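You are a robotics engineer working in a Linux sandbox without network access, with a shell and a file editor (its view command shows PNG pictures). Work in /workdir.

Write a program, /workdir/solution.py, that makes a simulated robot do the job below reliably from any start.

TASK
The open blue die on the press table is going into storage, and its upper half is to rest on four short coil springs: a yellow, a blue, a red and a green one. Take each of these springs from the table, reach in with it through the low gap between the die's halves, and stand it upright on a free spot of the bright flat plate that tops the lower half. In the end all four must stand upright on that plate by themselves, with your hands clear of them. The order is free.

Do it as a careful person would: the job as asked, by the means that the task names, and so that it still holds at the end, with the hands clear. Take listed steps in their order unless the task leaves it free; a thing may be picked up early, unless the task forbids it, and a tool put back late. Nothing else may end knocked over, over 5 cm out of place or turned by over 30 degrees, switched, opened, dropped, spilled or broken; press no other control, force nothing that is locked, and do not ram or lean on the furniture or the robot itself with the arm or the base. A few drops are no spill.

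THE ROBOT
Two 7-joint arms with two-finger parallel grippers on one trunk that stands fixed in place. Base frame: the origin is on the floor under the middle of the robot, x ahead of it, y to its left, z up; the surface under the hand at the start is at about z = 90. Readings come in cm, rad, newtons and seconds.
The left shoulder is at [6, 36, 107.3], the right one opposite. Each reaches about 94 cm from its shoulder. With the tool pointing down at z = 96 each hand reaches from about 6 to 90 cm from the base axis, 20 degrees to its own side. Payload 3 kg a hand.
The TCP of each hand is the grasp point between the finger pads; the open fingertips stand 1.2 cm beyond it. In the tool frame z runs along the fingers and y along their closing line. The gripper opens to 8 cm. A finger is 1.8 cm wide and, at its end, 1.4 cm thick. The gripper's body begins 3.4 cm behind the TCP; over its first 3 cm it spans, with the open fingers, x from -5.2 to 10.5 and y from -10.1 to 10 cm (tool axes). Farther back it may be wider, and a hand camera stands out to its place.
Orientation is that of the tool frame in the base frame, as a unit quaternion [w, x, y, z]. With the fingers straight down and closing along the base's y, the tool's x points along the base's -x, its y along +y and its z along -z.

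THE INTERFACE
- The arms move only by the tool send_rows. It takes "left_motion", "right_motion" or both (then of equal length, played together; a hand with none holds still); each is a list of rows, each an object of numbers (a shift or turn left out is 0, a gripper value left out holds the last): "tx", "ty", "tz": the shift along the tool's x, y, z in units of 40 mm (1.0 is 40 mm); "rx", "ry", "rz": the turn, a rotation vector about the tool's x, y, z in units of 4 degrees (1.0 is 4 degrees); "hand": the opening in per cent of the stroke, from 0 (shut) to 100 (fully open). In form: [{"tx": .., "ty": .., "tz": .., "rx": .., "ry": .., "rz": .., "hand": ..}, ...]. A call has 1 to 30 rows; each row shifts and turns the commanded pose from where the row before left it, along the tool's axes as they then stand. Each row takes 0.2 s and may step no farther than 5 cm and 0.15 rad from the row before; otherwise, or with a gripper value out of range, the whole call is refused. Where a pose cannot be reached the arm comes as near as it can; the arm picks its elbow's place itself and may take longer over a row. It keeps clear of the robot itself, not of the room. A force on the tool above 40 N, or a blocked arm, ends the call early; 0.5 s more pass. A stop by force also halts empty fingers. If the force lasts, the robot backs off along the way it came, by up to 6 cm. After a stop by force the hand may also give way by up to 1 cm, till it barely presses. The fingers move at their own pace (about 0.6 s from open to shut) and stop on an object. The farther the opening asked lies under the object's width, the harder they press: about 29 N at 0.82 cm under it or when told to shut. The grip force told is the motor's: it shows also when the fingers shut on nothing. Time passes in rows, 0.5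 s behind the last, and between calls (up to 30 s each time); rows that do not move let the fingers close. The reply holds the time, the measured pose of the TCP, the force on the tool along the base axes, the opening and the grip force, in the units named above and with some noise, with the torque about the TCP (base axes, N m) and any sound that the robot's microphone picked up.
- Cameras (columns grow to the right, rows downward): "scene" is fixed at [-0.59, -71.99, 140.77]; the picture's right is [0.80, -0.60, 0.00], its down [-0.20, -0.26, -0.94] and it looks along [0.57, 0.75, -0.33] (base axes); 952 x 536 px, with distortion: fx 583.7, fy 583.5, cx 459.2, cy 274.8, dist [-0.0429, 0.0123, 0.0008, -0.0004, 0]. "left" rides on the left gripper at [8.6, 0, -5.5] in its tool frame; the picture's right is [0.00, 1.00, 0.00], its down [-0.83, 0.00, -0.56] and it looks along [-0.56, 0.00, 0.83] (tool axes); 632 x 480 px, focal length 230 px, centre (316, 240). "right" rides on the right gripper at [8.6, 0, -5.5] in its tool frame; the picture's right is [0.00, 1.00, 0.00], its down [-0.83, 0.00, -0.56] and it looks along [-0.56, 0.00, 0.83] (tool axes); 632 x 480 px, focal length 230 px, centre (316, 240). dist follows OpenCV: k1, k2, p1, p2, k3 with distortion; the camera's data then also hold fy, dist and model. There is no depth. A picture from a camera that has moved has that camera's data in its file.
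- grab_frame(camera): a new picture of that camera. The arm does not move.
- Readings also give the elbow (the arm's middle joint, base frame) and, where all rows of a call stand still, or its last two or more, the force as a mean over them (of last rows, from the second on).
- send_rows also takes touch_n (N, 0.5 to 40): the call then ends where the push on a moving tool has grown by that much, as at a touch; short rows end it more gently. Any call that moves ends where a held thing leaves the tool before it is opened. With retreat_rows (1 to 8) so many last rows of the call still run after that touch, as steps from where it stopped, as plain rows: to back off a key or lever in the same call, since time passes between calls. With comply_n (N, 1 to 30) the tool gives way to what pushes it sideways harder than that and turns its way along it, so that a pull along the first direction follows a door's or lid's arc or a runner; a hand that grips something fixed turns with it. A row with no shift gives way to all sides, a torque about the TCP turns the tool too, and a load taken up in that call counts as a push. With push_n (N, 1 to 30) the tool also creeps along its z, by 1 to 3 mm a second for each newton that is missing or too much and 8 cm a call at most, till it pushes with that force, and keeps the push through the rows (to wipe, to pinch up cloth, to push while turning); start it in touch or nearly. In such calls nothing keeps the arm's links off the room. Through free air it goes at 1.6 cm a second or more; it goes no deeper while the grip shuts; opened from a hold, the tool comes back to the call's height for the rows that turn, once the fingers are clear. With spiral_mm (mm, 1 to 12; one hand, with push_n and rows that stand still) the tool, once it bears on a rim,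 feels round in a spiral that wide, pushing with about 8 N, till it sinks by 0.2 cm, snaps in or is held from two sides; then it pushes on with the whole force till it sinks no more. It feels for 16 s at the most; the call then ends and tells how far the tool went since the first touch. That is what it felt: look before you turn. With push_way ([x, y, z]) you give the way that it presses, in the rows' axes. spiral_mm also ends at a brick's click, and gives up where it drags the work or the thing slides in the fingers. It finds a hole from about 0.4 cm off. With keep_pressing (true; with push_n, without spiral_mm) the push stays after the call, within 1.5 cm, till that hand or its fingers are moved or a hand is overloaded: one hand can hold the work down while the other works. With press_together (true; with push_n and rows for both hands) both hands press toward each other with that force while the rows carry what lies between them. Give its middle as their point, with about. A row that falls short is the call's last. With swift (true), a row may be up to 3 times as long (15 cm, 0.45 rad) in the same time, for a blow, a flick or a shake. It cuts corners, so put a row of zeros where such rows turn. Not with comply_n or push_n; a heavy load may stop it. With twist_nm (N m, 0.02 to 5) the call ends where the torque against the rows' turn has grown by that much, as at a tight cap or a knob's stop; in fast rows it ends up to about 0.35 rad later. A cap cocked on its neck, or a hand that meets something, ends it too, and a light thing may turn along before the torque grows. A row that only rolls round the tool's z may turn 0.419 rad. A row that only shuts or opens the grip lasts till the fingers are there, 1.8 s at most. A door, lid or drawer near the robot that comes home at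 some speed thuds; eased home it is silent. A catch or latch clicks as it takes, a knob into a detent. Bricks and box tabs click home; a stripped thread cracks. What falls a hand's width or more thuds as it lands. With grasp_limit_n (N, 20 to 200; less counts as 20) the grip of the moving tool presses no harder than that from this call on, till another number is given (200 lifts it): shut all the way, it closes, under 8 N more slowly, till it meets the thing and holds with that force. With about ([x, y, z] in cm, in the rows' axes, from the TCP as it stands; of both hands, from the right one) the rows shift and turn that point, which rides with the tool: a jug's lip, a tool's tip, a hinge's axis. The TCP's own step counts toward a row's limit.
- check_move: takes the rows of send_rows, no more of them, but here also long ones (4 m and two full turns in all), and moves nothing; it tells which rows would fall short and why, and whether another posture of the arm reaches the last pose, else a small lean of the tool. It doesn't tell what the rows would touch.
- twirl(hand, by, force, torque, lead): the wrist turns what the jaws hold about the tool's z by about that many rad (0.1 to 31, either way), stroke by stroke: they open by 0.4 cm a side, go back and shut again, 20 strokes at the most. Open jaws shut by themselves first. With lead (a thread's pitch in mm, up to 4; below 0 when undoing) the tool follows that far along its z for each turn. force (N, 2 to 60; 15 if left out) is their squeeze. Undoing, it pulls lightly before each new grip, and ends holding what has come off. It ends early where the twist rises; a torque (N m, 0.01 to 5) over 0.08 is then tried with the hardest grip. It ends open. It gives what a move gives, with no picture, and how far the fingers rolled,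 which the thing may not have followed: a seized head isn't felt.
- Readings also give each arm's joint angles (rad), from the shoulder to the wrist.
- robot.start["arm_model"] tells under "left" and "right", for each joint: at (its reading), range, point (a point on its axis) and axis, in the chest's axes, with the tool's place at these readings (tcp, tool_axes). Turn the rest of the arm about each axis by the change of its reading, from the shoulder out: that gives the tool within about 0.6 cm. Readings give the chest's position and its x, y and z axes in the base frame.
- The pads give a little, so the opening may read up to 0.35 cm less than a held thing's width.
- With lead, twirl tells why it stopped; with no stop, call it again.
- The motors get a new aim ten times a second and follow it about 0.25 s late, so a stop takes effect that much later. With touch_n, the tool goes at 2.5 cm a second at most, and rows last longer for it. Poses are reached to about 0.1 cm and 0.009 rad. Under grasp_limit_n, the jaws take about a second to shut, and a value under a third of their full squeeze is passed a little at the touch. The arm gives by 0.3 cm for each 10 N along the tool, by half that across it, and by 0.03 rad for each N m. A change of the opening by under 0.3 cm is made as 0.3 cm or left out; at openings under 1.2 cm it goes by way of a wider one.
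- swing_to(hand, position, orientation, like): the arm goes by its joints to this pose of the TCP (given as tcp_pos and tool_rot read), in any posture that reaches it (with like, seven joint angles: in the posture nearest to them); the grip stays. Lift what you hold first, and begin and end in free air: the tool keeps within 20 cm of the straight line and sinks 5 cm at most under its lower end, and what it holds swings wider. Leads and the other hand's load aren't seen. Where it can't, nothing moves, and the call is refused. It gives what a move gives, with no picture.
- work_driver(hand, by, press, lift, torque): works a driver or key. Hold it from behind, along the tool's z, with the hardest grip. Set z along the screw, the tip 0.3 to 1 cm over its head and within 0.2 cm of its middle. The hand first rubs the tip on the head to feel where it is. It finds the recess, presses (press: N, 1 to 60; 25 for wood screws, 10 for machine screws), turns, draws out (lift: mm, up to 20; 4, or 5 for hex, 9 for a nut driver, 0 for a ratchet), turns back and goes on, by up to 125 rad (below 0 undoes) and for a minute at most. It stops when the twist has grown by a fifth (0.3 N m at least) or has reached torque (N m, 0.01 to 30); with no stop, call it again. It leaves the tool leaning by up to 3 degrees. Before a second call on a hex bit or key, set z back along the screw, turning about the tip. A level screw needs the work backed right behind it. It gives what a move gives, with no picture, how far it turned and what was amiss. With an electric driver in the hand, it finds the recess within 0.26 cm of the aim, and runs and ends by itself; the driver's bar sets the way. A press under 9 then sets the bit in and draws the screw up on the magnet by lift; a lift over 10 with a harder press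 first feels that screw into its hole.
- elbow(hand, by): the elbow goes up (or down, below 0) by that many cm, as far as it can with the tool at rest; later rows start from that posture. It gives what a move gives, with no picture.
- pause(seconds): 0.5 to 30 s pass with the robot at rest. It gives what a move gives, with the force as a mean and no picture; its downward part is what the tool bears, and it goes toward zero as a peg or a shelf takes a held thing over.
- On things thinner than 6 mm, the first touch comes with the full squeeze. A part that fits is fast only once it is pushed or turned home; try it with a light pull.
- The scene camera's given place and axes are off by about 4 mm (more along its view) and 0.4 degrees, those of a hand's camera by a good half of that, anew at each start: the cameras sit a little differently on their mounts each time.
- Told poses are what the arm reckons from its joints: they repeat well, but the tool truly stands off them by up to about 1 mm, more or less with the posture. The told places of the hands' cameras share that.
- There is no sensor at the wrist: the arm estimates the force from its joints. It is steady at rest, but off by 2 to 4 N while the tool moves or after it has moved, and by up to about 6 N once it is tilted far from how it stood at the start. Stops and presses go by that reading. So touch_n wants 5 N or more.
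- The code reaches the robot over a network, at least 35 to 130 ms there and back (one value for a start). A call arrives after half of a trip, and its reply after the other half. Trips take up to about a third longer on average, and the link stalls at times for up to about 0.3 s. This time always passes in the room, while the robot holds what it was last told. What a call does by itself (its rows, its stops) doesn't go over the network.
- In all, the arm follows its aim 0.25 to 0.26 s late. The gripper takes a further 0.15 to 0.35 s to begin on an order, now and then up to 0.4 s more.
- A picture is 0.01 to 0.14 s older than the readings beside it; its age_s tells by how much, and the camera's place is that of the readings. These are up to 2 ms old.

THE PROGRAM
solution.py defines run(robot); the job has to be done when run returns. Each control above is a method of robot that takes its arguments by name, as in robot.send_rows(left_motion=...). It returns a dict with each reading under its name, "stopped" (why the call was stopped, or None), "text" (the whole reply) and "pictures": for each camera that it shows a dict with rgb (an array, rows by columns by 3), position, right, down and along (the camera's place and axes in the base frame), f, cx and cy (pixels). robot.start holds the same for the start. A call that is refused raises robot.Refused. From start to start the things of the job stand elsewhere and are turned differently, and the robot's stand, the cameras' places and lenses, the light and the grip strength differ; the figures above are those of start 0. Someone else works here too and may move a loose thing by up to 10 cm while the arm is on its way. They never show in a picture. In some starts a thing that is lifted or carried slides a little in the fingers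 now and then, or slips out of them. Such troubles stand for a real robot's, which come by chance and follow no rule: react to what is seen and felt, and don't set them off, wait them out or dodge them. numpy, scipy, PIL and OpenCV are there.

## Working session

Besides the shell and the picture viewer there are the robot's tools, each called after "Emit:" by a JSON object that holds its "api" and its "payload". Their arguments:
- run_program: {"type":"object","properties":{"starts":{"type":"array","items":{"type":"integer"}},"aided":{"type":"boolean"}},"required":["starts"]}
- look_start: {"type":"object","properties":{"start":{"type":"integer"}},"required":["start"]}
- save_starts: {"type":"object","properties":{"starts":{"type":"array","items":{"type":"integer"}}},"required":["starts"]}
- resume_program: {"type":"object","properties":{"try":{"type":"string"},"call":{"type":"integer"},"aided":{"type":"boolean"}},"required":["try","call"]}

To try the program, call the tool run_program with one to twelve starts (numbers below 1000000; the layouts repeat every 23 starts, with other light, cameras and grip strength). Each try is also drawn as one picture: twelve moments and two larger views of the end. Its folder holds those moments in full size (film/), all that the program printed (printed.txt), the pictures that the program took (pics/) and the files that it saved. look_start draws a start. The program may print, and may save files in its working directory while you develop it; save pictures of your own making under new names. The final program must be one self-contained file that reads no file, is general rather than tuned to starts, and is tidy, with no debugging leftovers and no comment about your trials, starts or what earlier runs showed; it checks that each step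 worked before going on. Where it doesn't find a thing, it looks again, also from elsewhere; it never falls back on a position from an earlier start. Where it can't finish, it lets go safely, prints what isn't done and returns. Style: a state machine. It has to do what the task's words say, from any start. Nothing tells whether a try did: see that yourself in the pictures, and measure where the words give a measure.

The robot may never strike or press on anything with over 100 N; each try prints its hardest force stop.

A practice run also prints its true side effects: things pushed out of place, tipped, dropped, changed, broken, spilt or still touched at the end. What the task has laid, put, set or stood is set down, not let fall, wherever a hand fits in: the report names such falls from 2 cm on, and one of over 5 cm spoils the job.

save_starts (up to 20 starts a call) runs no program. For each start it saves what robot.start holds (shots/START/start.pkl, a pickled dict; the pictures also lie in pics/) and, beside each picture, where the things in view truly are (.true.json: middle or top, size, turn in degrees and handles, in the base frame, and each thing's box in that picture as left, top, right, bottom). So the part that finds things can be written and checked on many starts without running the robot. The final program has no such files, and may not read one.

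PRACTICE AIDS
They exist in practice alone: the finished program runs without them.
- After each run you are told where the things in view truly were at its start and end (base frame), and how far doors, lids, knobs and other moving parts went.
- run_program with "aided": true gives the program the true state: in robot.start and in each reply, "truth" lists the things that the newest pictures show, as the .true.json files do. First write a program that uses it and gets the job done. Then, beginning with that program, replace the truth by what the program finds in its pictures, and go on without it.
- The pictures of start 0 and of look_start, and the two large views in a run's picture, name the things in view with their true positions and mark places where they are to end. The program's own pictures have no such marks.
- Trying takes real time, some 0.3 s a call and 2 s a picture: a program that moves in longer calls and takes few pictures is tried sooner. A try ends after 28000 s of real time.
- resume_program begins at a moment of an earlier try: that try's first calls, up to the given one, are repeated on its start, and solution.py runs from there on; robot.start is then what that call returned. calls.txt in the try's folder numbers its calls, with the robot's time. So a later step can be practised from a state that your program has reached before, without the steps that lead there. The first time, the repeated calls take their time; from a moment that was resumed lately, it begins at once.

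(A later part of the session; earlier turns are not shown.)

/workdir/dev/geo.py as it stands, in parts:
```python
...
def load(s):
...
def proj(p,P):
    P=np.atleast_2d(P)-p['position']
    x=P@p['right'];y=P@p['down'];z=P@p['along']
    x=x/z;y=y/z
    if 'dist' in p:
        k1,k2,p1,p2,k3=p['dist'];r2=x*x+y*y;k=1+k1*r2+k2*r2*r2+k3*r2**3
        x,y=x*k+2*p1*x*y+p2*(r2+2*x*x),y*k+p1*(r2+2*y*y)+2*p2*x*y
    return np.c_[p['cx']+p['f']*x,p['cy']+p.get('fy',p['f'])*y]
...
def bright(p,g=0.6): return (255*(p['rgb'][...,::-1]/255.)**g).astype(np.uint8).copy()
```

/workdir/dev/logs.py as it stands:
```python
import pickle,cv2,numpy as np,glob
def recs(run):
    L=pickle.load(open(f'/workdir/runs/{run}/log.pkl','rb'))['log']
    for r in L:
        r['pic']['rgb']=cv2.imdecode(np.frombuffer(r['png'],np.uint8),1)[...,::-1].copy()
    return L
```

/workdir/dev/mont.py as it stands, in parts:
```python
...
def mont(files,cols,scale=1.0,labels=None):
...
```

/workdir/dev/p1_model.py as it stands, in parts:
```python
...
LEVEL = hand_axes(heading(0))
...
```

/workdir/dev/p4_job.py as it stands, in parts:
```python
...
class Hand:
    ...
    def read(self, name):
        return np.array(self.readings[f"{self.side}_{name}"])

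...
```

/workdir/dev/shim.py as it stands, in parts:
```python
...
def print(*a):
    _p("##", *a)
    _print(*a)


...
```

View /workdir/dev/a.png

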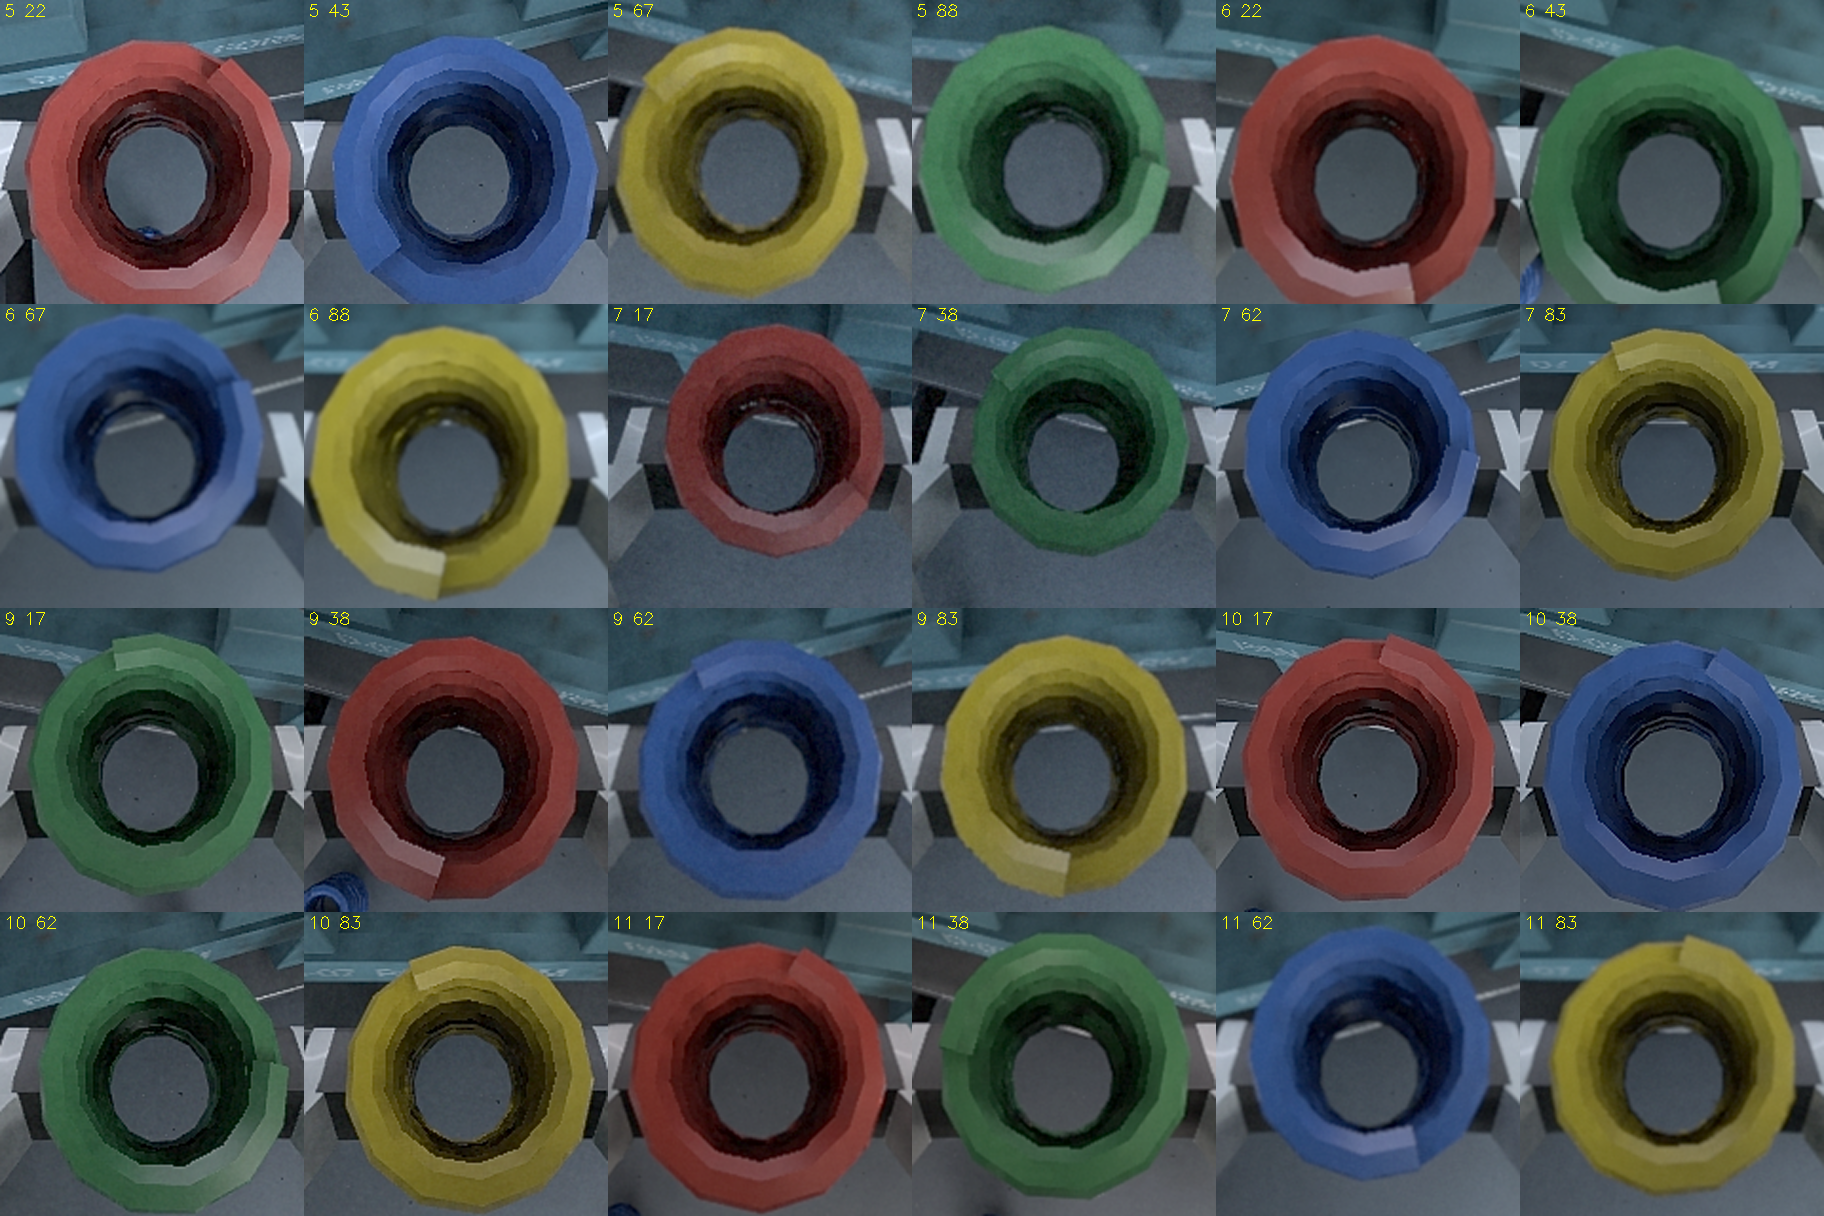

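```bash
cd /workdir; grep -n "t180\|t17[0-9]\|Trouble\|thud" runs/006_start2/trace.txt | cut -c1-230 | head -20; cat > /tmp/v3.py <<'E'
import sys;sys.path.insert(0,'dev')
import logs,cv2,numpy as np,mont,geo,glob,os
ims=[];lab=[]
for run in ['006_start2','006_start4']:
    L=logs.recs(run)
    for r in L:
        if r['state']=='carry':
            t=[t for t in r['truth'] if t['name']=='short die spring' and np.linalg.norm(t['centre']-r['pos'])<4]
            ims.append(geo.bright(r['pic'],0.7)[240:410,231:401]);lab.append('%s %d t%s'%(run[9:],r['n'],t[0]['tilt'] if t else None))
cv2.imwrite('dev/a.png',mont.mont(ims,4,2.7,labels=lab))
E
python3 /tmp/v3.py
```

```text
88:## Trouble: lost the spring
139:   103 look right | [ 70.   -3.9 114.2] t0 | [ 48.3   4.8 118.5] t180 IN[0.35 0.08 0.02] | [ 70.1  10.  114.2] t0 | [ 73.5   3.  114.2] t0
142:   105 look right | [ 70.   -3.9 114.2] t0 | [ 62.3   3.6 117. ] t180 IN[0.29 0.11 0.04] | [ 70.1  10.  114.2] t0 | [ 73.5   3.  114.2] t0
144:   107 look right | [ 70.   -3.9 114.2] t0 | [ 67.6   3.1 115.1] t180 IN[0.35 0.15 0.02] | [ 70.1  10.  114.2] t0 | [ 73.5   3.  114.2] t0
147:   109 look right | [ 70.   -3.9 114.2] t0 | [ 67.7   3.1 114.2] t180 IN[0.37 0.12 0.05] | [ 70.1  10.  114.2] t0 | [ 73.5   3.  114.2] t0
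164:## Trouble: missed the spring
182:## Trouble: missed the spring
200:## Trouble: missed the spring
218:## Trouble: missed the spring
236:## Trouble: missed the spring
254:## Trouble: missed the spring
272:## Trouble: missed the spring
290:## Trouble: missed the spring
308:## Trouble: missed the spring
326:## Trouble: missed the spring
347:## Trouble: missed the spring
365:## Trouble: missed the spring
383:## Trouble: missed the spring
401:## Trouble: missed the spring
```

View /workdir/dev/a.png

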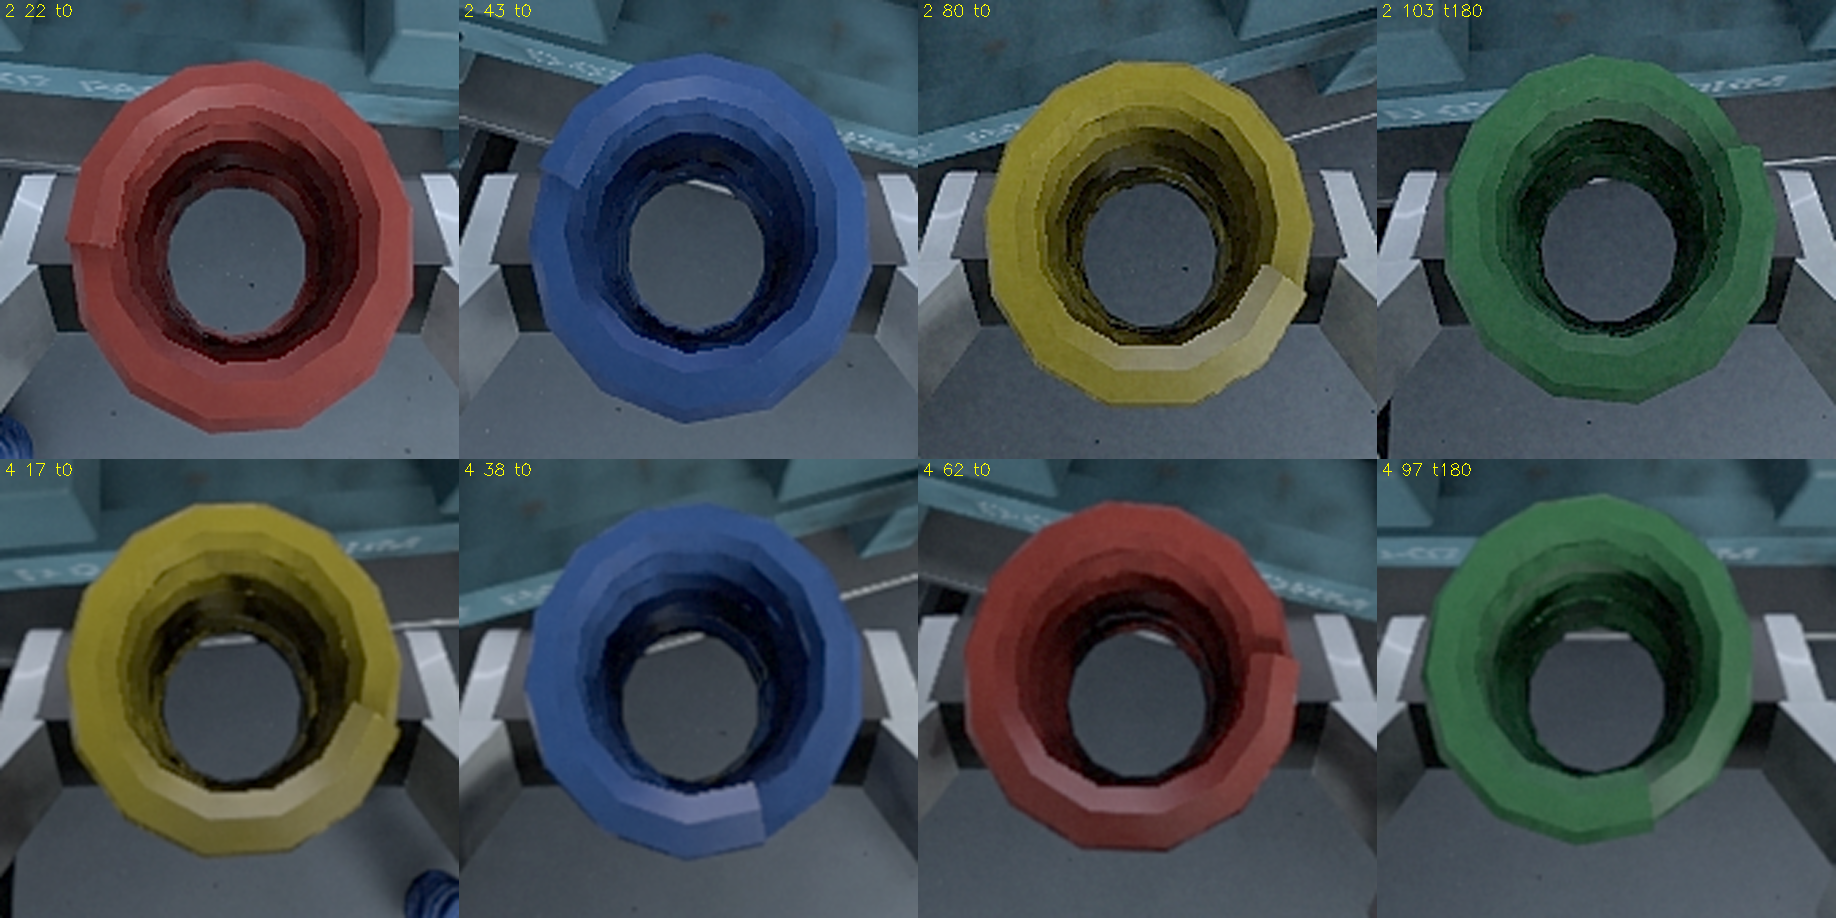

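```bash
cd /workdir; cat dev/exp2.py; cat > /tmp/d1.py <<'E'
import sys;sys.path.insert(0,'dev')
import pickle,numpy as np,glob,os
np.set_printoptions(precision=1,suppress=True,linewidth=220)
for f in sorted(glob.glob('runs/00[5-7]*/log.pkl')):
    L=pickle.load(open(f,'rb'))['log'];seen=[]
    prev=None
    for r in L:
        for t in r['truth'] or []:
            if t['name']=='short die spring' and 20<t['tilt']<160 and np.linalg.norm(t['centre']-r['pos'])>3 and all(np.linalg.norm(np.array(t['centre'])-s)>1 for s in seen):
                seen.append(np.array(t['centre']))
                print(f[5:-8],r['n'],r['state'],'hand',r['pos'],'prev',prev['pos'] if prev else None,'spring',np.array(t['centre']),'yaw',t['yaw'],'tilt',t['tilt'],'dir %.0f d %.1f'%(np.degrees(np.arctan2(*(t['centre']-r['pos'])[1::-1])),np.linalg.norm((t['centre']-r['pos'])[:2])))
        prev=r
    if 'start4' in f or '006_start2' in f:
        for r in L:
            if r['state']=='grip' and abs(r['rot'][2,2])>0.8:
                t=min([t for t in r['truth'] if t['name']=='short die spring'],key=lambda t:np.linalg.norm(t['centre']-r['pos']))
                up=r['rot']@np.array([np.cos(np.pi/6),0,-np.sin(np.pi/6)])
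                print('  GRIP',r['n'],t,'up heading',np.degrees(np.arctan2(up[1],up[0])))
E
python3 /tmp/d1.py
```

```text
def _trial(self):
    self.start()
    hand = self.hands[0]; self.hand = hand
    import sys
    g = globals()
    for rep in range(3):
        for colour in COLOURS[:3]:
            self.colour = colour
            self.travel(hand, FRONT_POSTURE)
            self.note(hand.look())
            sp = self.springs[colour]
            if not is_upright(sp) or sp.centre[2] > 95 or sp.centre[2] < 92: continue
            g["SEATED"] = Spring(LEVEL.T @ (-0.3, 0, LENGTH / 2 - 4.4), LEVEL.T @ UP)
            self.pick = plan_pick(self.room(hand, colour), sp)
            if self.pick.quality < 0.4: continue
            try:
                if self.approach() != self.grip: continue
                self.grip()
                base = hand.pose
                for p in (lifted(base, 14), Pose(base.pos + (3, -12, 20), base.rot), lifted(base, 14), lifted(base, 1.5)):
                    hand.slide([p]); self.check()
                hand.slide([lifted(base, -1)], step=0.15, touch_n=5)
                hand.open_to(OPENING)
                hand.go(*self.pick.way[1::-1])
            except Trouble as e:
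                print("Trouble", e)
                hand.open_to(OPENING)
Job.run = _trial
005_start0 73 lift hand [ 38.6   7.5 103.3] prev [42.4  7.5 93.2] spring [41.7  2.8 91.8] yaw 22.0 tilt 90 dir -56 d 5.6
005_start0 121 survey hand [ 35.1   3.9 121.8] prev [44.2  4.  98.3] spring [40.4  2.4 91.8] yaw 22.0 tilt 90 dir -16 d 5.5
006_start12 64 survey hand [ 35.1   3.9 121.9] prev [ 43.2  22.2 107.7] spring [47.8  8.3 91.8] yaw -77.0 tilt 90 dir 19 d 13.5
006_start12 64 survey hand [ 35.1   3.9 121.9] prev [ 43.2  22.2 107.7] spring [38.2 -0.3 91.8] yaw 98.0 tilt 90 dir -53 d 5.3
006_start12 78 survey hand [ 35.1   3.9 121.9] prev [ 38.2  -0.3 106.7] spring [53.2  1.6 91.8] yaw -12.0 tilt 90 dir -7 d 18.3
006_start2 65 lift hand [ 39.8 -25.2 107.5] prev [ 39.8 -25.1  93.2] spring [ 33.8 -24.6  91.8] yaw -90.0 tilt 90 dir 174 d 6.0
  GRIP 98 {'name': 'short die spring', 'centre': [33.7, -24.6, 91.8], 'size': [3.9, 3.9, 6.4], 'yaw': -90.0, 'tilt': 90, 'foot_top_z': [89.3, 94.4]} up heading 0.25099419504554105
006_start3 65 lift hand [ 37.4 -30.6 105.1] prev [ 37.6 -30.6  93.2] spring [ 32.6 -31.2  92.3] yaw -87.0 tilt 95 dir -173 d 4.9
006_start3 82 survey hand [ 35.1  -4.  121.9] prev [ 38.2  25.2 107.7] spring [ 42.2 -32.3  91.8] yaw -103.0 tilt 90 dir -76 d 29.2
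006_start4 85 survey hand [ 35.1  -3.9 121.9] prev [ 38.8 -24.9 107.7] spring [-0.6 -1.1 75.8] yaw -133.0 tilt 90 dir 175 d 35.8
  GRIP 93 {'name': 'short die spring', 'centre': [-0.6, -1.1, 75.8], 'size': [3.9, 3.9, 6.4], 'yaw': -133.0, 'tilt': 90, 'foot_top_z': [73.2, 78.3]} up heading -42.78385001078659
006_start8 19 survey hand [ 35.1   3.9 121.9] prev [ 39.9   5.9 107.7] spring [49.3  4.3 91.8] yaw 5.0 tilt 90 dir 2 d 14.2
007_start12 95 grip hand [ 43.9  22.3 103.3] prev [43.9 22.3 94.5] spring [48.  25.7 91.8] yaw -52.0 tilt 90 dir 40 d 5.3
007_start3 133 grip hand [ 38.7  25.8 100.8] prev [ 38.8  25.8 108.4] spring [26.1 19.2 93.3] yaw 118.0 tilt 124 dir -153 d 14.2
007_start3 136 grip hand [ 35.1   3.9 121.8] prev [ 38.7  25.8 100.8] spring [26.6 10.3  1.8] yaw 5.0 tilt 90 dir 143 d 10.6
007_start3 146 grip hand [ 39.9   3.9 103.8] prev [40.   3.9 94.4] spring [43.   8.7 91.9] yaw 135.0 tilt 89 dir 57 d 5.7
007_start8 44 grip hand [ 40.5   5.8 100.6] prev [ 40.5   5.7 108.3] spring [43.3  2.1 92.6] yaw 24.0 tilt 81 dir -53 d 4.7
007_start8 47 grip hand [ 35.1   3.9 121.9] prev [ 40.5   5.8 100.6] spring [43.5  2.7 91.8] yaw 38.0 tilt 90 dir -8 d 8.5
```

```bash
cd /workdir; cat > /tmp/v4.py <<'E'
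import sys;sys.path.insert(0,'dev')
import logs,cv2,numpy as np,mont,geo,glob,os
ims=[];lab=[]
def crop(r,t,S=300):
    p=r['pic'];c=np.array(t['centre']);uv=geo.proj(p,c)[0];d=(c-p['position'])@p['along'];h=5.2*p['f']/d
    M=np.array([[2*h/S,0,uv[0]-h],[0,2*h/S,uv[1]-h]])
    return cv2.warpAffine(geo.bright(p,0.6),M,(S,S),flags=cv2.INTER_CUBIC|cv2.WARP_INVERSE_MAP)
for run,ns in (('006_start2',(58,60,94,96,98,100)),('006_start4',(73,75,87,89,91,95)),('006_start2',(103,112,62,64)),('005_start0',range(73,125))):
    L=logs.recs(run)
    for r in L:
        if r['n'] in ns:
            ts=[t for t in r['truth'] if t['name']=='short die spring']
            t=min(ts,key=lambda t:np.linalg.norm(t['centre']-r['pos'])-20*(t['tilt']>20))
            ims.append(crop(r,t));lab.append('%s %d t%s'%(run[9:],r['n'],t['tilt']))
cv2.imwrite('dev/a.png',mont.mont(ims[:30],6,1,labels=lab))
E
python3 /tmp/v4.py
```

```text
Traceback (most recent call last):
  File "/tmp/v4.py", line 13, in <module>
    t=min(ts,key=lambda t:np.linalg.norm(t['centre']-r['pos'])-20*(t['tilt']>20))
ValueError: min() iterable argument is empty
```

View /workdir/dev/a.png

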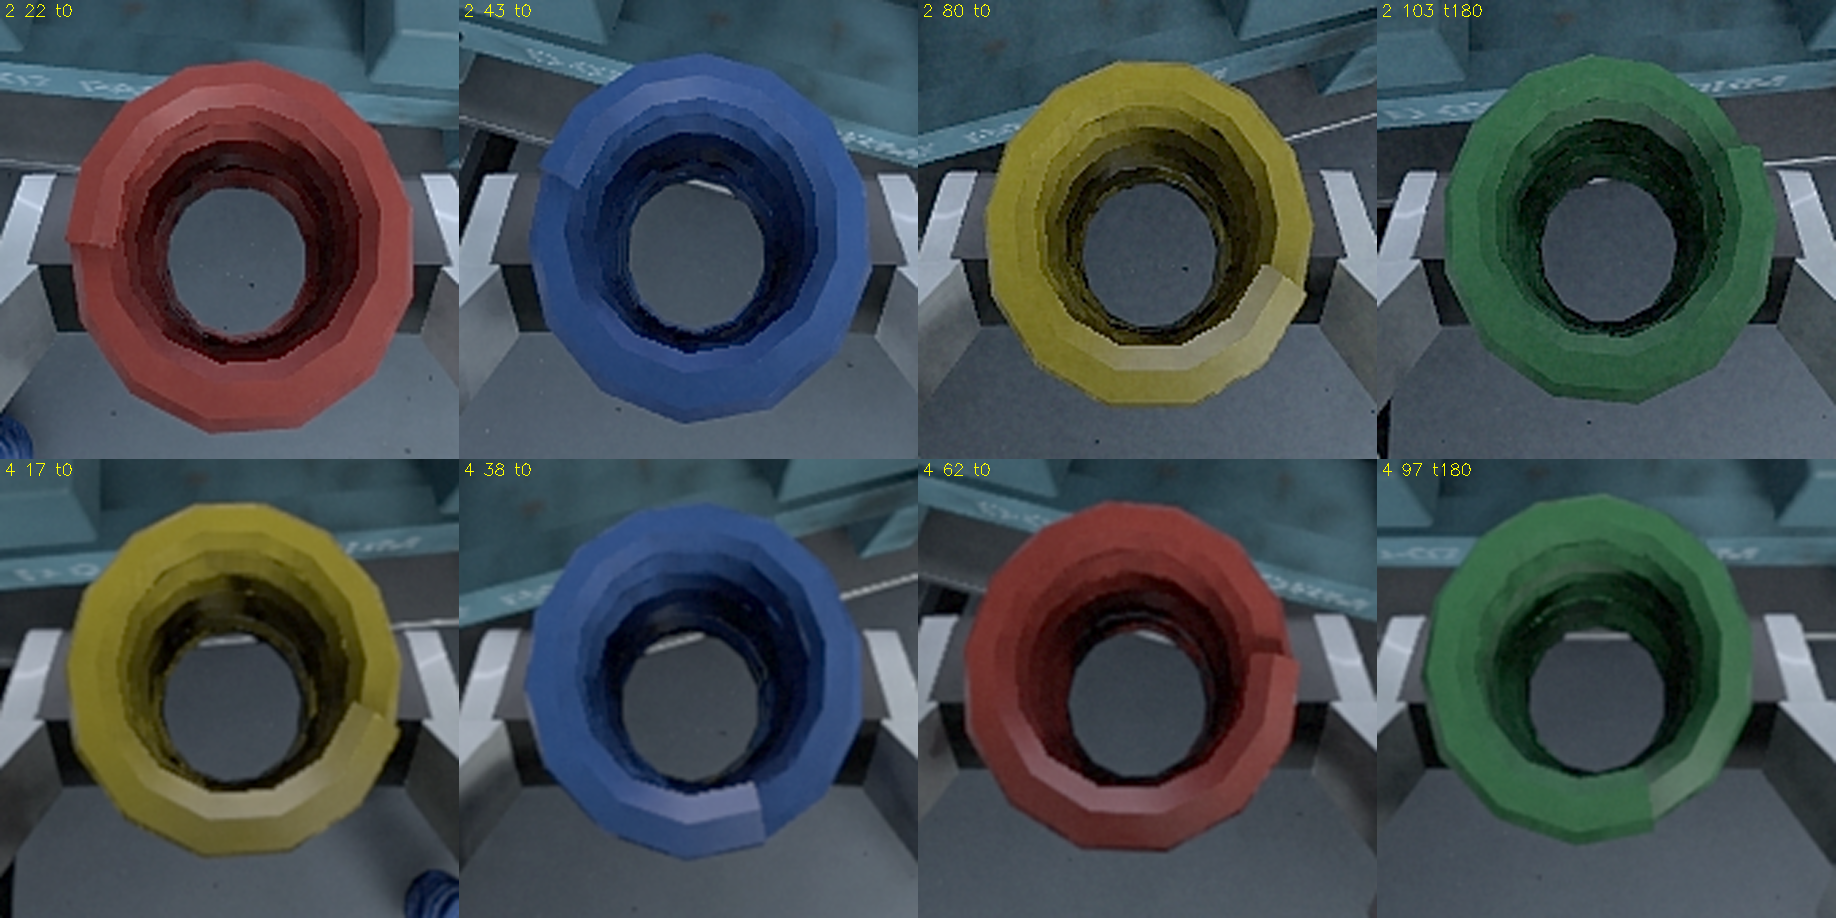

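```bash
cd /workdir; sed -i "s/            t=min(ts,/            if not ts: continue\n            t=min(ts,/" /tmp/v4.py; python3 /tmp/v4.py && echo ok
```

```text
ok
```

View /workdir/dev/a.png

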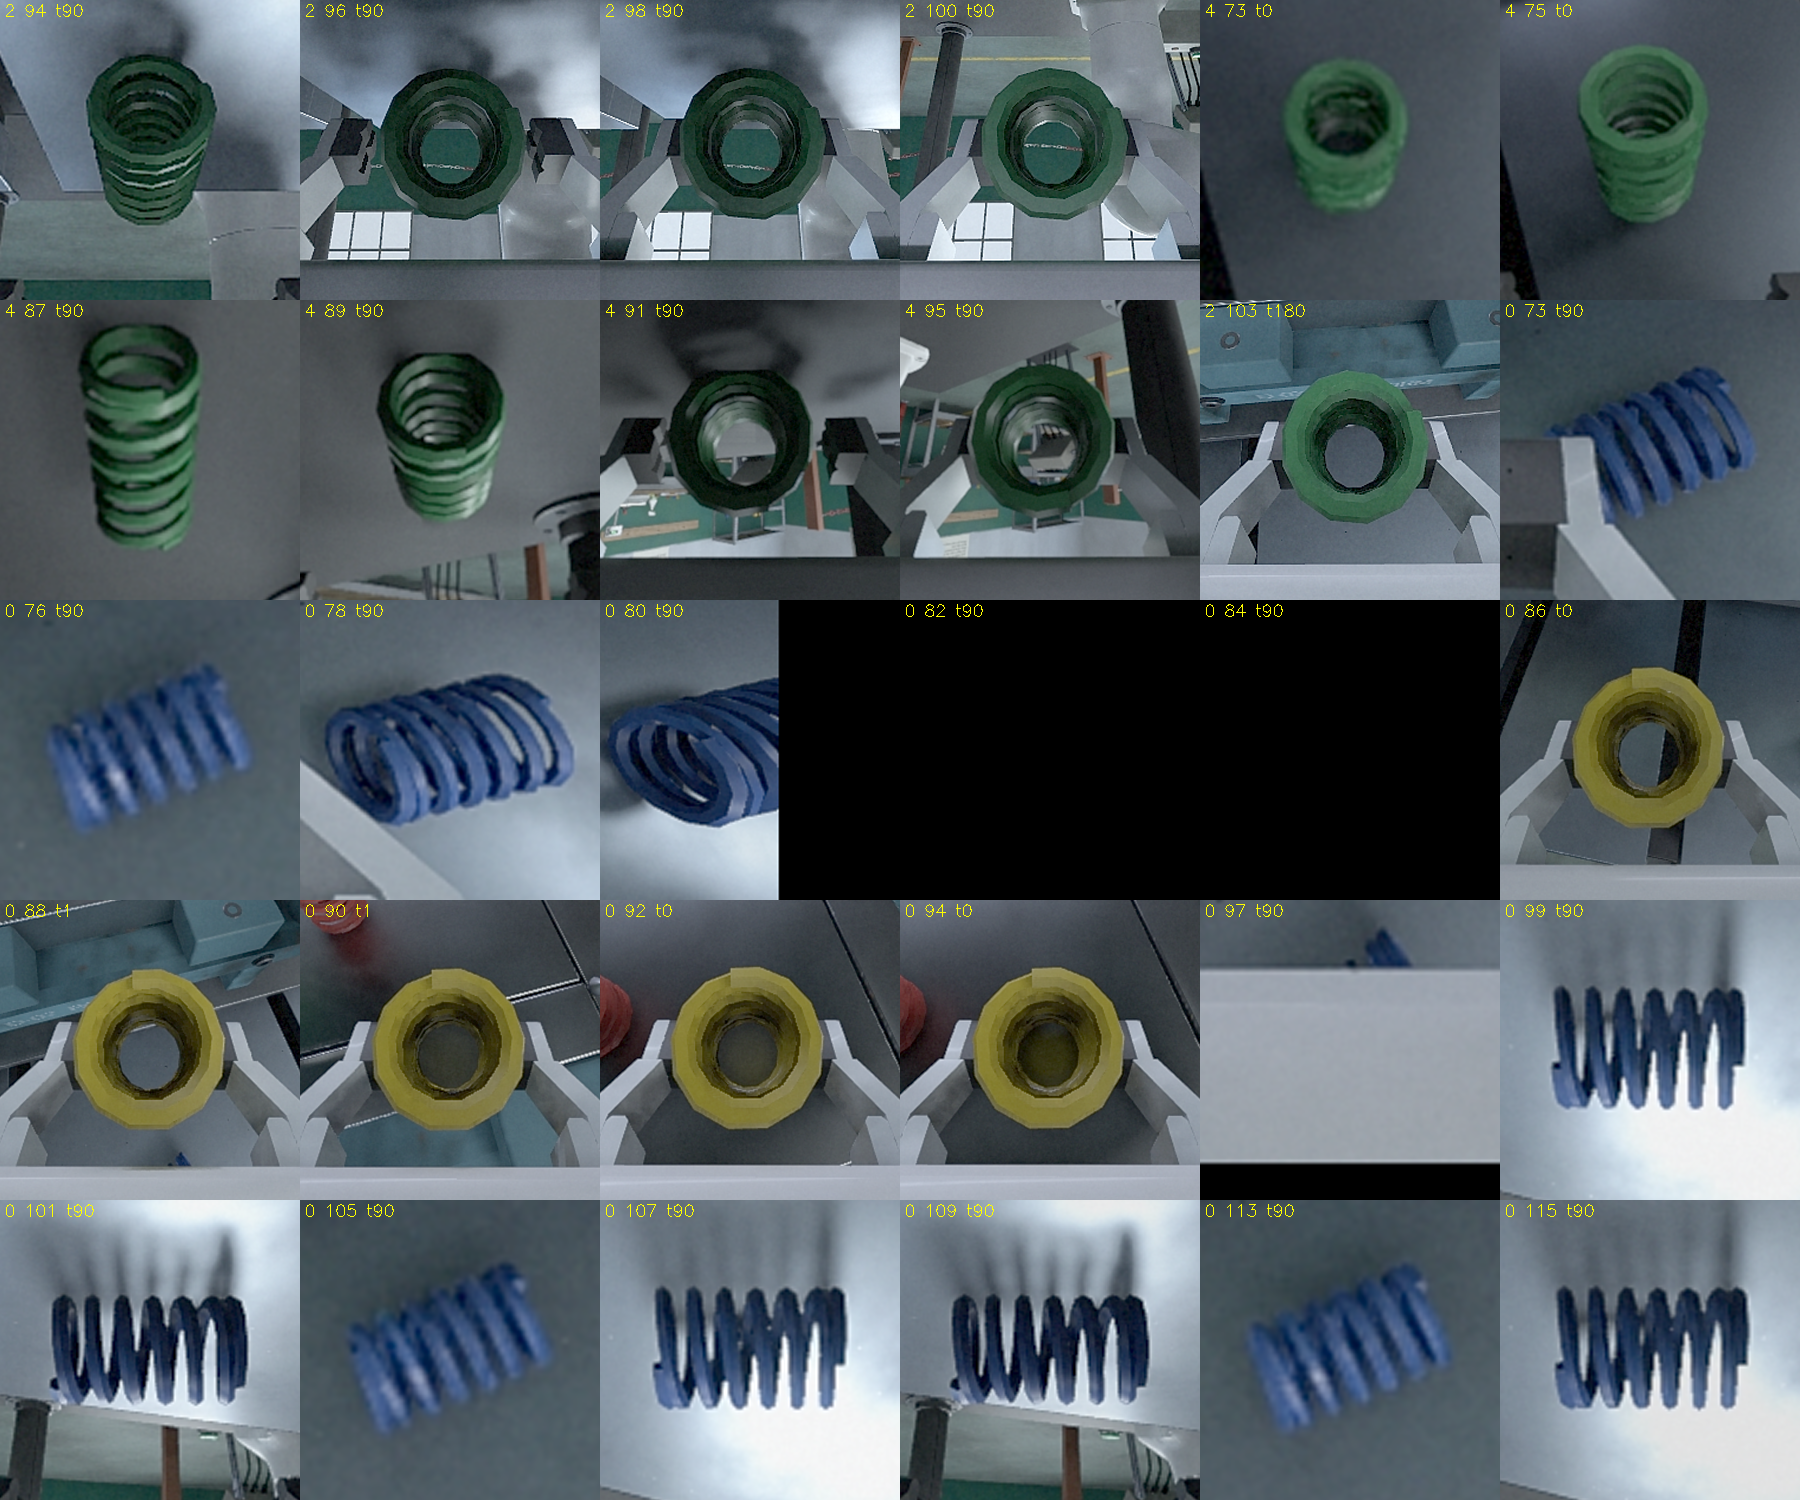

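```bash
cd /workdir; cat > /tmp/v5.py <<'E'
import sys;sys.path.insert(0,'dev')
import logs,cv2,numpy as np,mont,geo,glob,os
ims=[];lab=[]
def ring(r,t):
    p=r['pic'];c=np.array(t['centre'])+(0,0,3.1)
    f=r['rot'][:,2].copy();f[2]=0;f/=np.linalg.norm(f);s=np.cross(f,[0,0,1])
    a=np.linspace(0,2*np.pi,360,endpoint=False);rr=np.linspace(0.9,2.3,44)
    P=c+rr[:,None,None]*(np.cos(a)[:,None]*f+np.sin(a)[:,None]*s)
    uv=geo.proj(p,P.reshape(-1,3)).reshape(44,360,2).astype(np.float32)
    return cv2.remap(p['rgb'],uv[...,0],uv[...,1],cv2.INTER_LINEAR).astype(float)
for run in sorted(glob.glob('runs/006_*')):
    for r in logs.recs(run[5:]):
        if r['state']=='carry':
            ts=[t for t in r['truth'] if t['name']=='short die spring' and np.linalg.norm(t['centre']-r['pos'])<3]
            if not ts: continue
            u=cv2.GaussianBlur(ring(r,ts[0]),(0,0),1.2)
            w=u.min(2)/(u.max(2)+1);w=w/np.median(w[16:28])
            g=np.clip(128+(w-1)*300,0,255).astype(np.uint8)
            im=np.vstack([np.clip(u[...,::-1]*1.4,0,255).astype(np.uint8),cv2.merge([g]*3),np.zeros((4,360,3),np.uint8)])
            ims.append(im);lab.append('%s %d t%s'%(run[14:],r['n'],ts[0]['tilt']))
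cv2.imwrite('dev/a.png',mont.mont(ims,4,1.25,labels=lab))
E
python3 /tmp/v5.py && echo ok
```

```text
ok
```

View /workdir/dev/a.png

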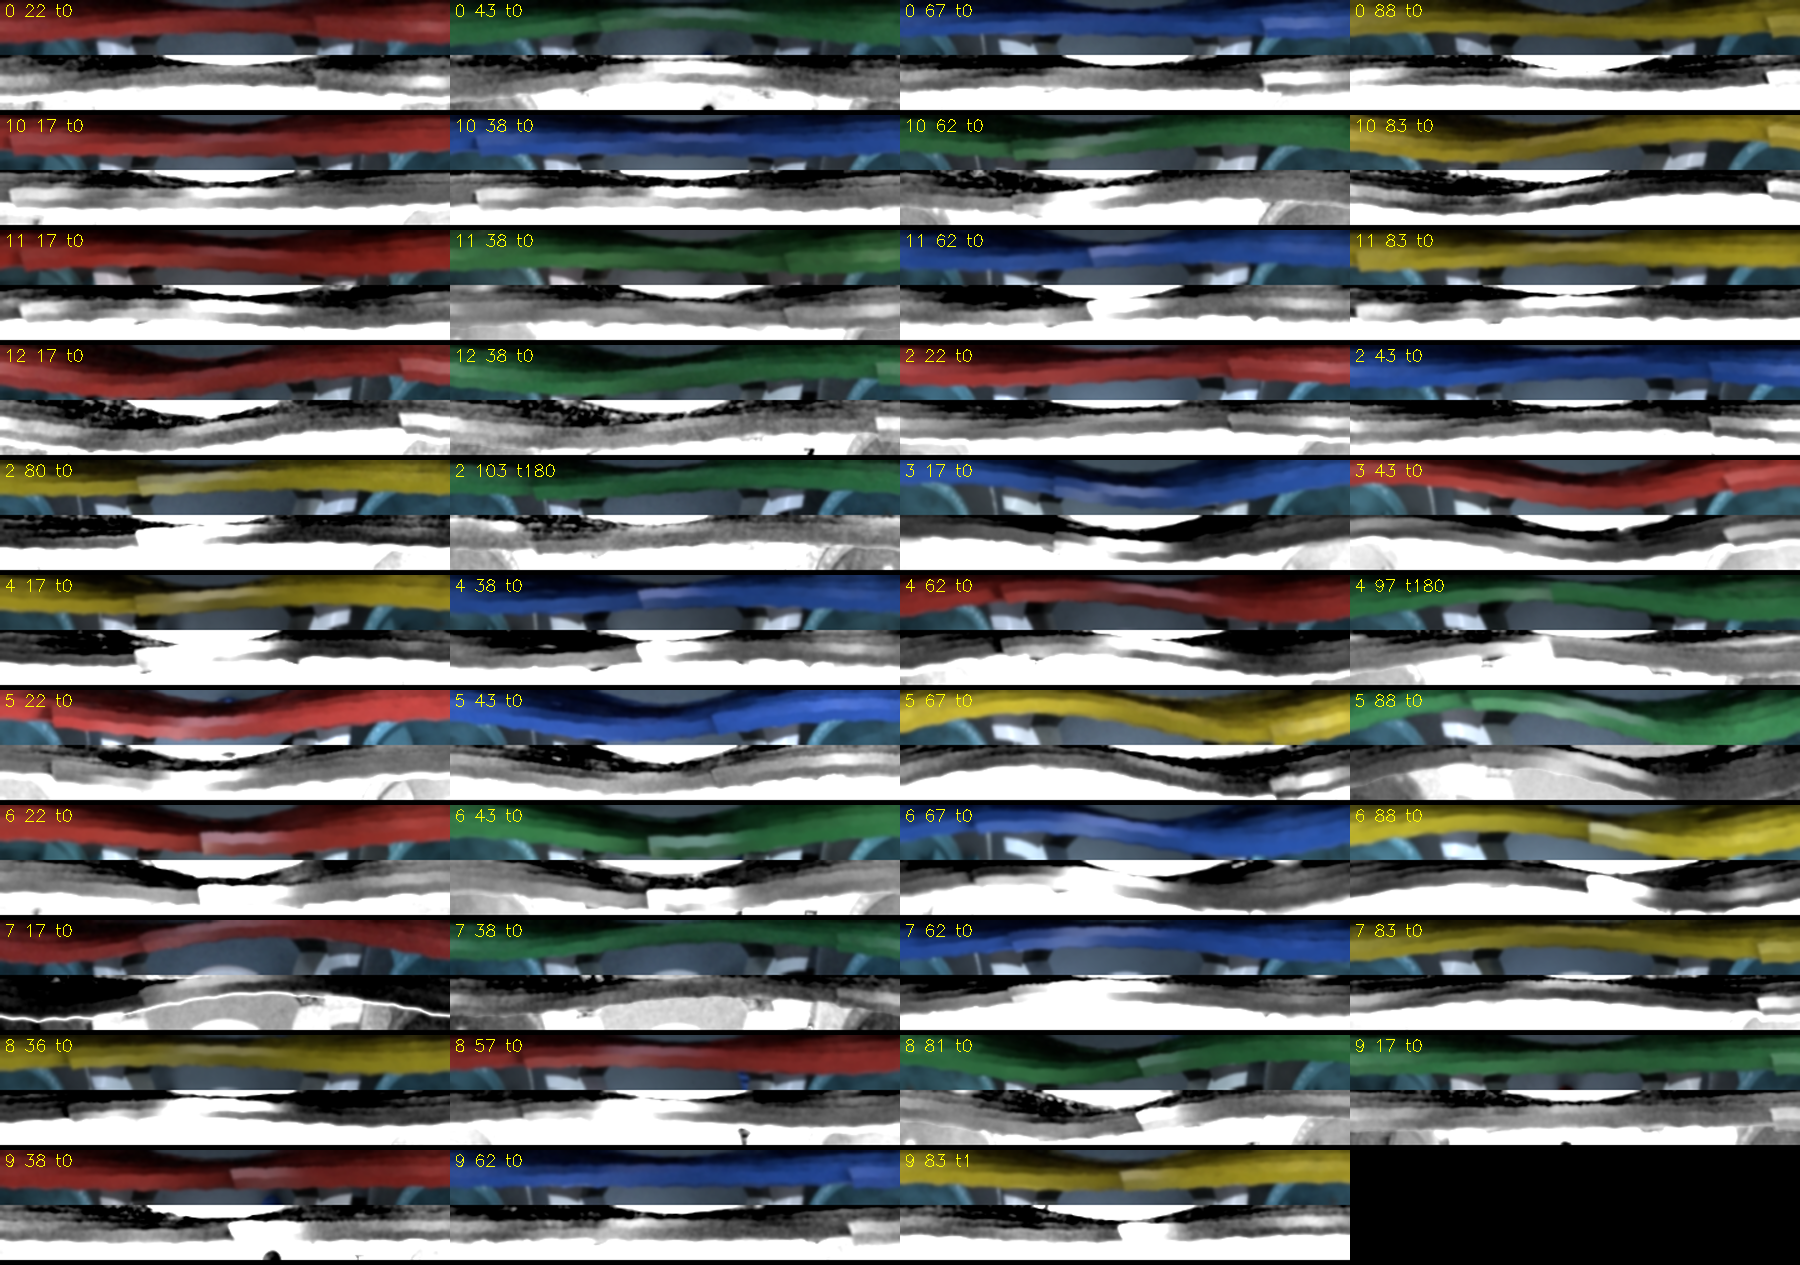

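```bash
cd /workdir; cat > /tmp/v6.py <<'E'
import sys;sys.path.insert(0,'dev')
import logs,cv2,numpy as np,mont,geo,glob,os
ims=[]
for s in (3,):
    d,die,spr=geo.load(s)
    ims+= [geo.bright(d['pictures'][c],0.7) for c in ('left','right')]
L=logs.recs('006_start4');D={r['n']:r for r in L}
ims+=[geo.bright(D[n]['pic'],0.7) for n in (108,106,7)]
ims.append(geo.bright(d['pictures']['scene'],0.7)[30:510,160:792])
cv2.imwrite('dev/a.png',mont.mont(ims,3,1))
E
python3 /tmp/v6.py && echo ok
```

```text
ok
```

View /workdir/dev/a.png

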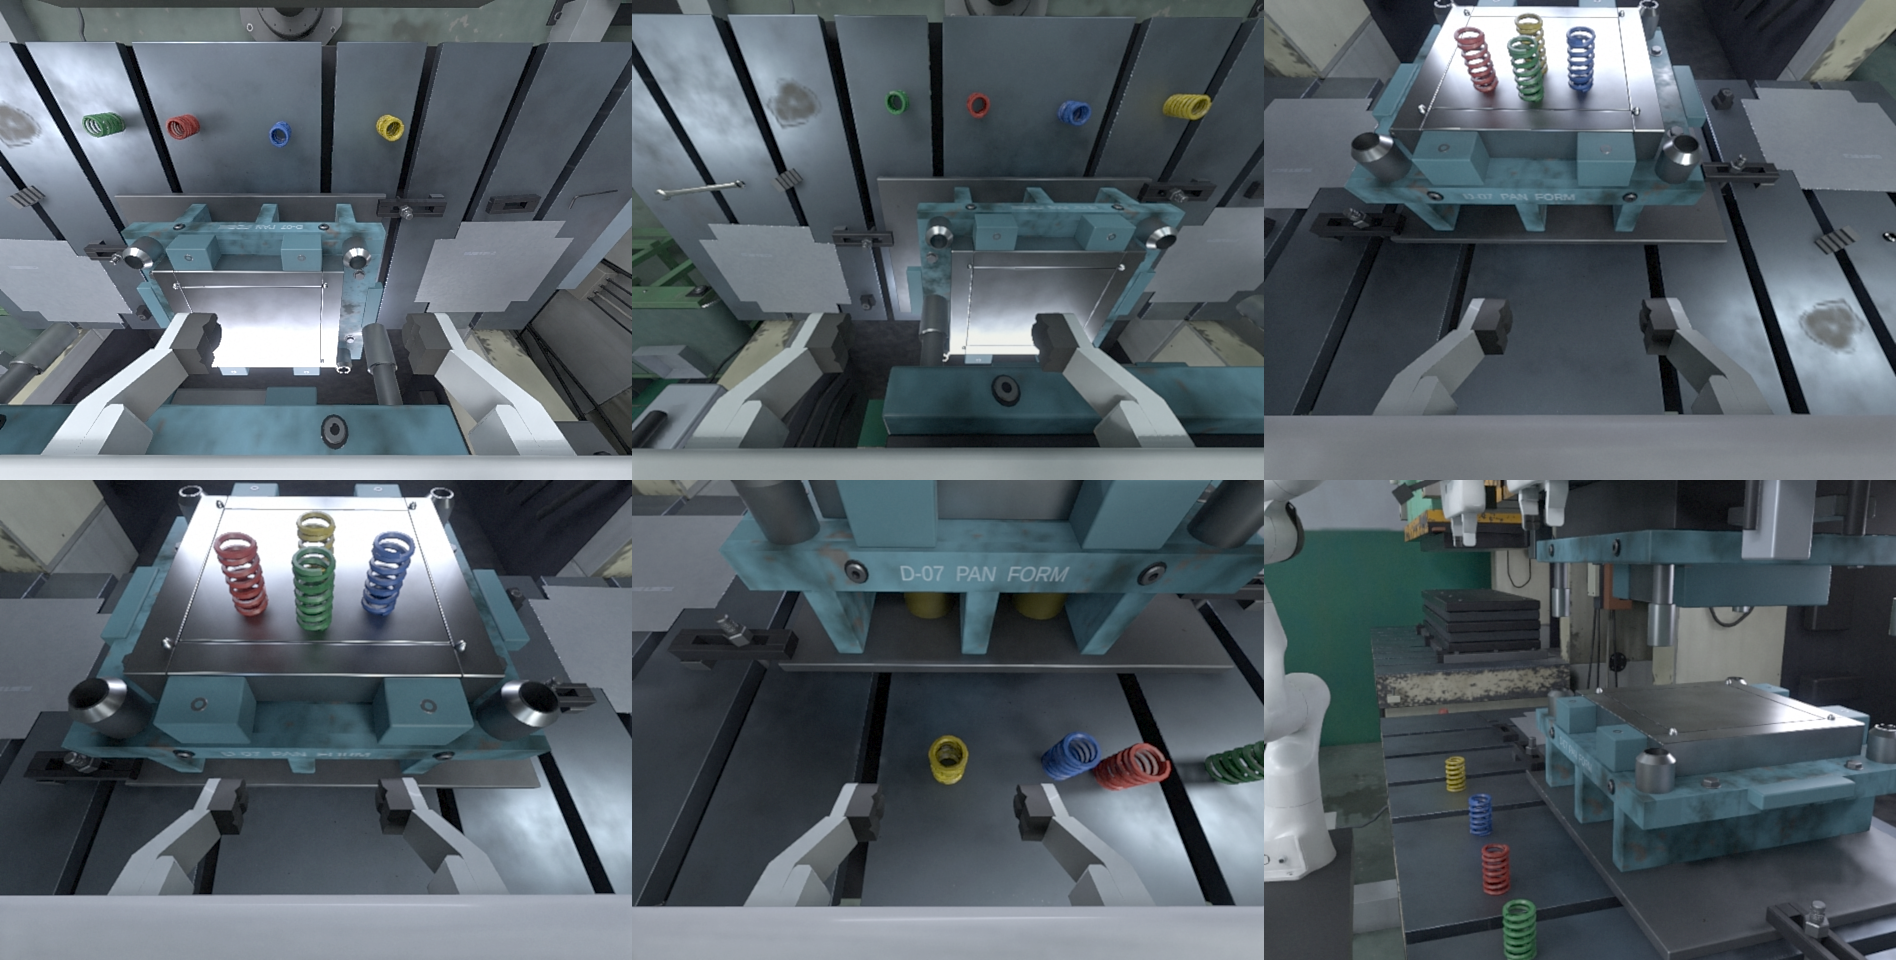

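```bash
cd /workdir; cat > /tmp/d2.py <<'E'
import sys;sys.path.insert(0,'dev')
import pickle,numpy as np,glob,os
exec(open('dev/p1_model.py').read())
np.set_printoptions(precision=2,suppress=True,linewidth=220)
n=0
for f in sorted(glob.glob('runs/00[5-7]*/log.pkl')):
    L=pickle.load(open(f,'rb'))['log'];ref=None;prev=None
    for r in L:
        ts=[t for t in r['truth'] or [] if t['name']=='short die spring' and np.linalg.norm(t['centre']-r['pos'])<4]
        if r['width']>4.5 or r['width']<1 or not ts:
            if ref is not None and r['width']<1: print(f[5:-8],r['n'],r['state'],'DROP after',k,'looks; z',r['pos'][2])
            ref=None;continue
        d=LEVEL@(r['rot'].T@(ts[0]['centre']-r['pos']))
        if ref is None: ref=d;n+=1;k=0;w=r['width'];t0=ts[0]['tilt']
        k+=1
        if np.abs(d-ref).max()>0.22 or (abs(ts[0]['tilt']-t0)>2 and t0<20):
            print(f[5:-8],r['n'],r['state'],k,'from',ref,'to',d,'tilt',ts[0]['tilt'],'w',w,r['width']);ref=d;t0=ts[0]['tilt']
print(n)
E
python3 /tmp/d2.py
```

```text
005_start0 73 lift DROP after 1 looks; z 103.3
006_start0 88 carry 3 from [ 0.34 -0.02 -0.06] to [ 0.63 -0.08 -0.05] tilt 0 w 3.73 3.6
006_start3 65 lift DROP after 1 looks; z 105.12
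007_start12 95 grip DROP after 1 looks; z 103.26
007_start12 108 grip DROP after 1 looks; z 107.65
007_start17 17 grip DROP after 1 looks; z 101.74
007_start17 32 grip 3 from [-0.29 -0.   -1.15] to [-0.02 -0.01 -1.21] tilt 0 w 3.87 3.78
007_start3 59 grip DROP after 1 looks; z 102.56
007_start3 93 grip DROP after 1 looks; z 101.09
007_start3 133 grip DROP after 4 looks; z 100.75
007_start3 146 grip DROP after 1 looks; z 103.76
007_start3 165 grip DROP after 4 looks; z 106.34
007_start8 44 grip DROP after 4 looks; z 100.6
007_start8 63 grip 5 from [-0.28 -0.01 -1.31] to [ 0.12 -0.03 -1.29] tilt 1 w 3.85 3.66
113
```

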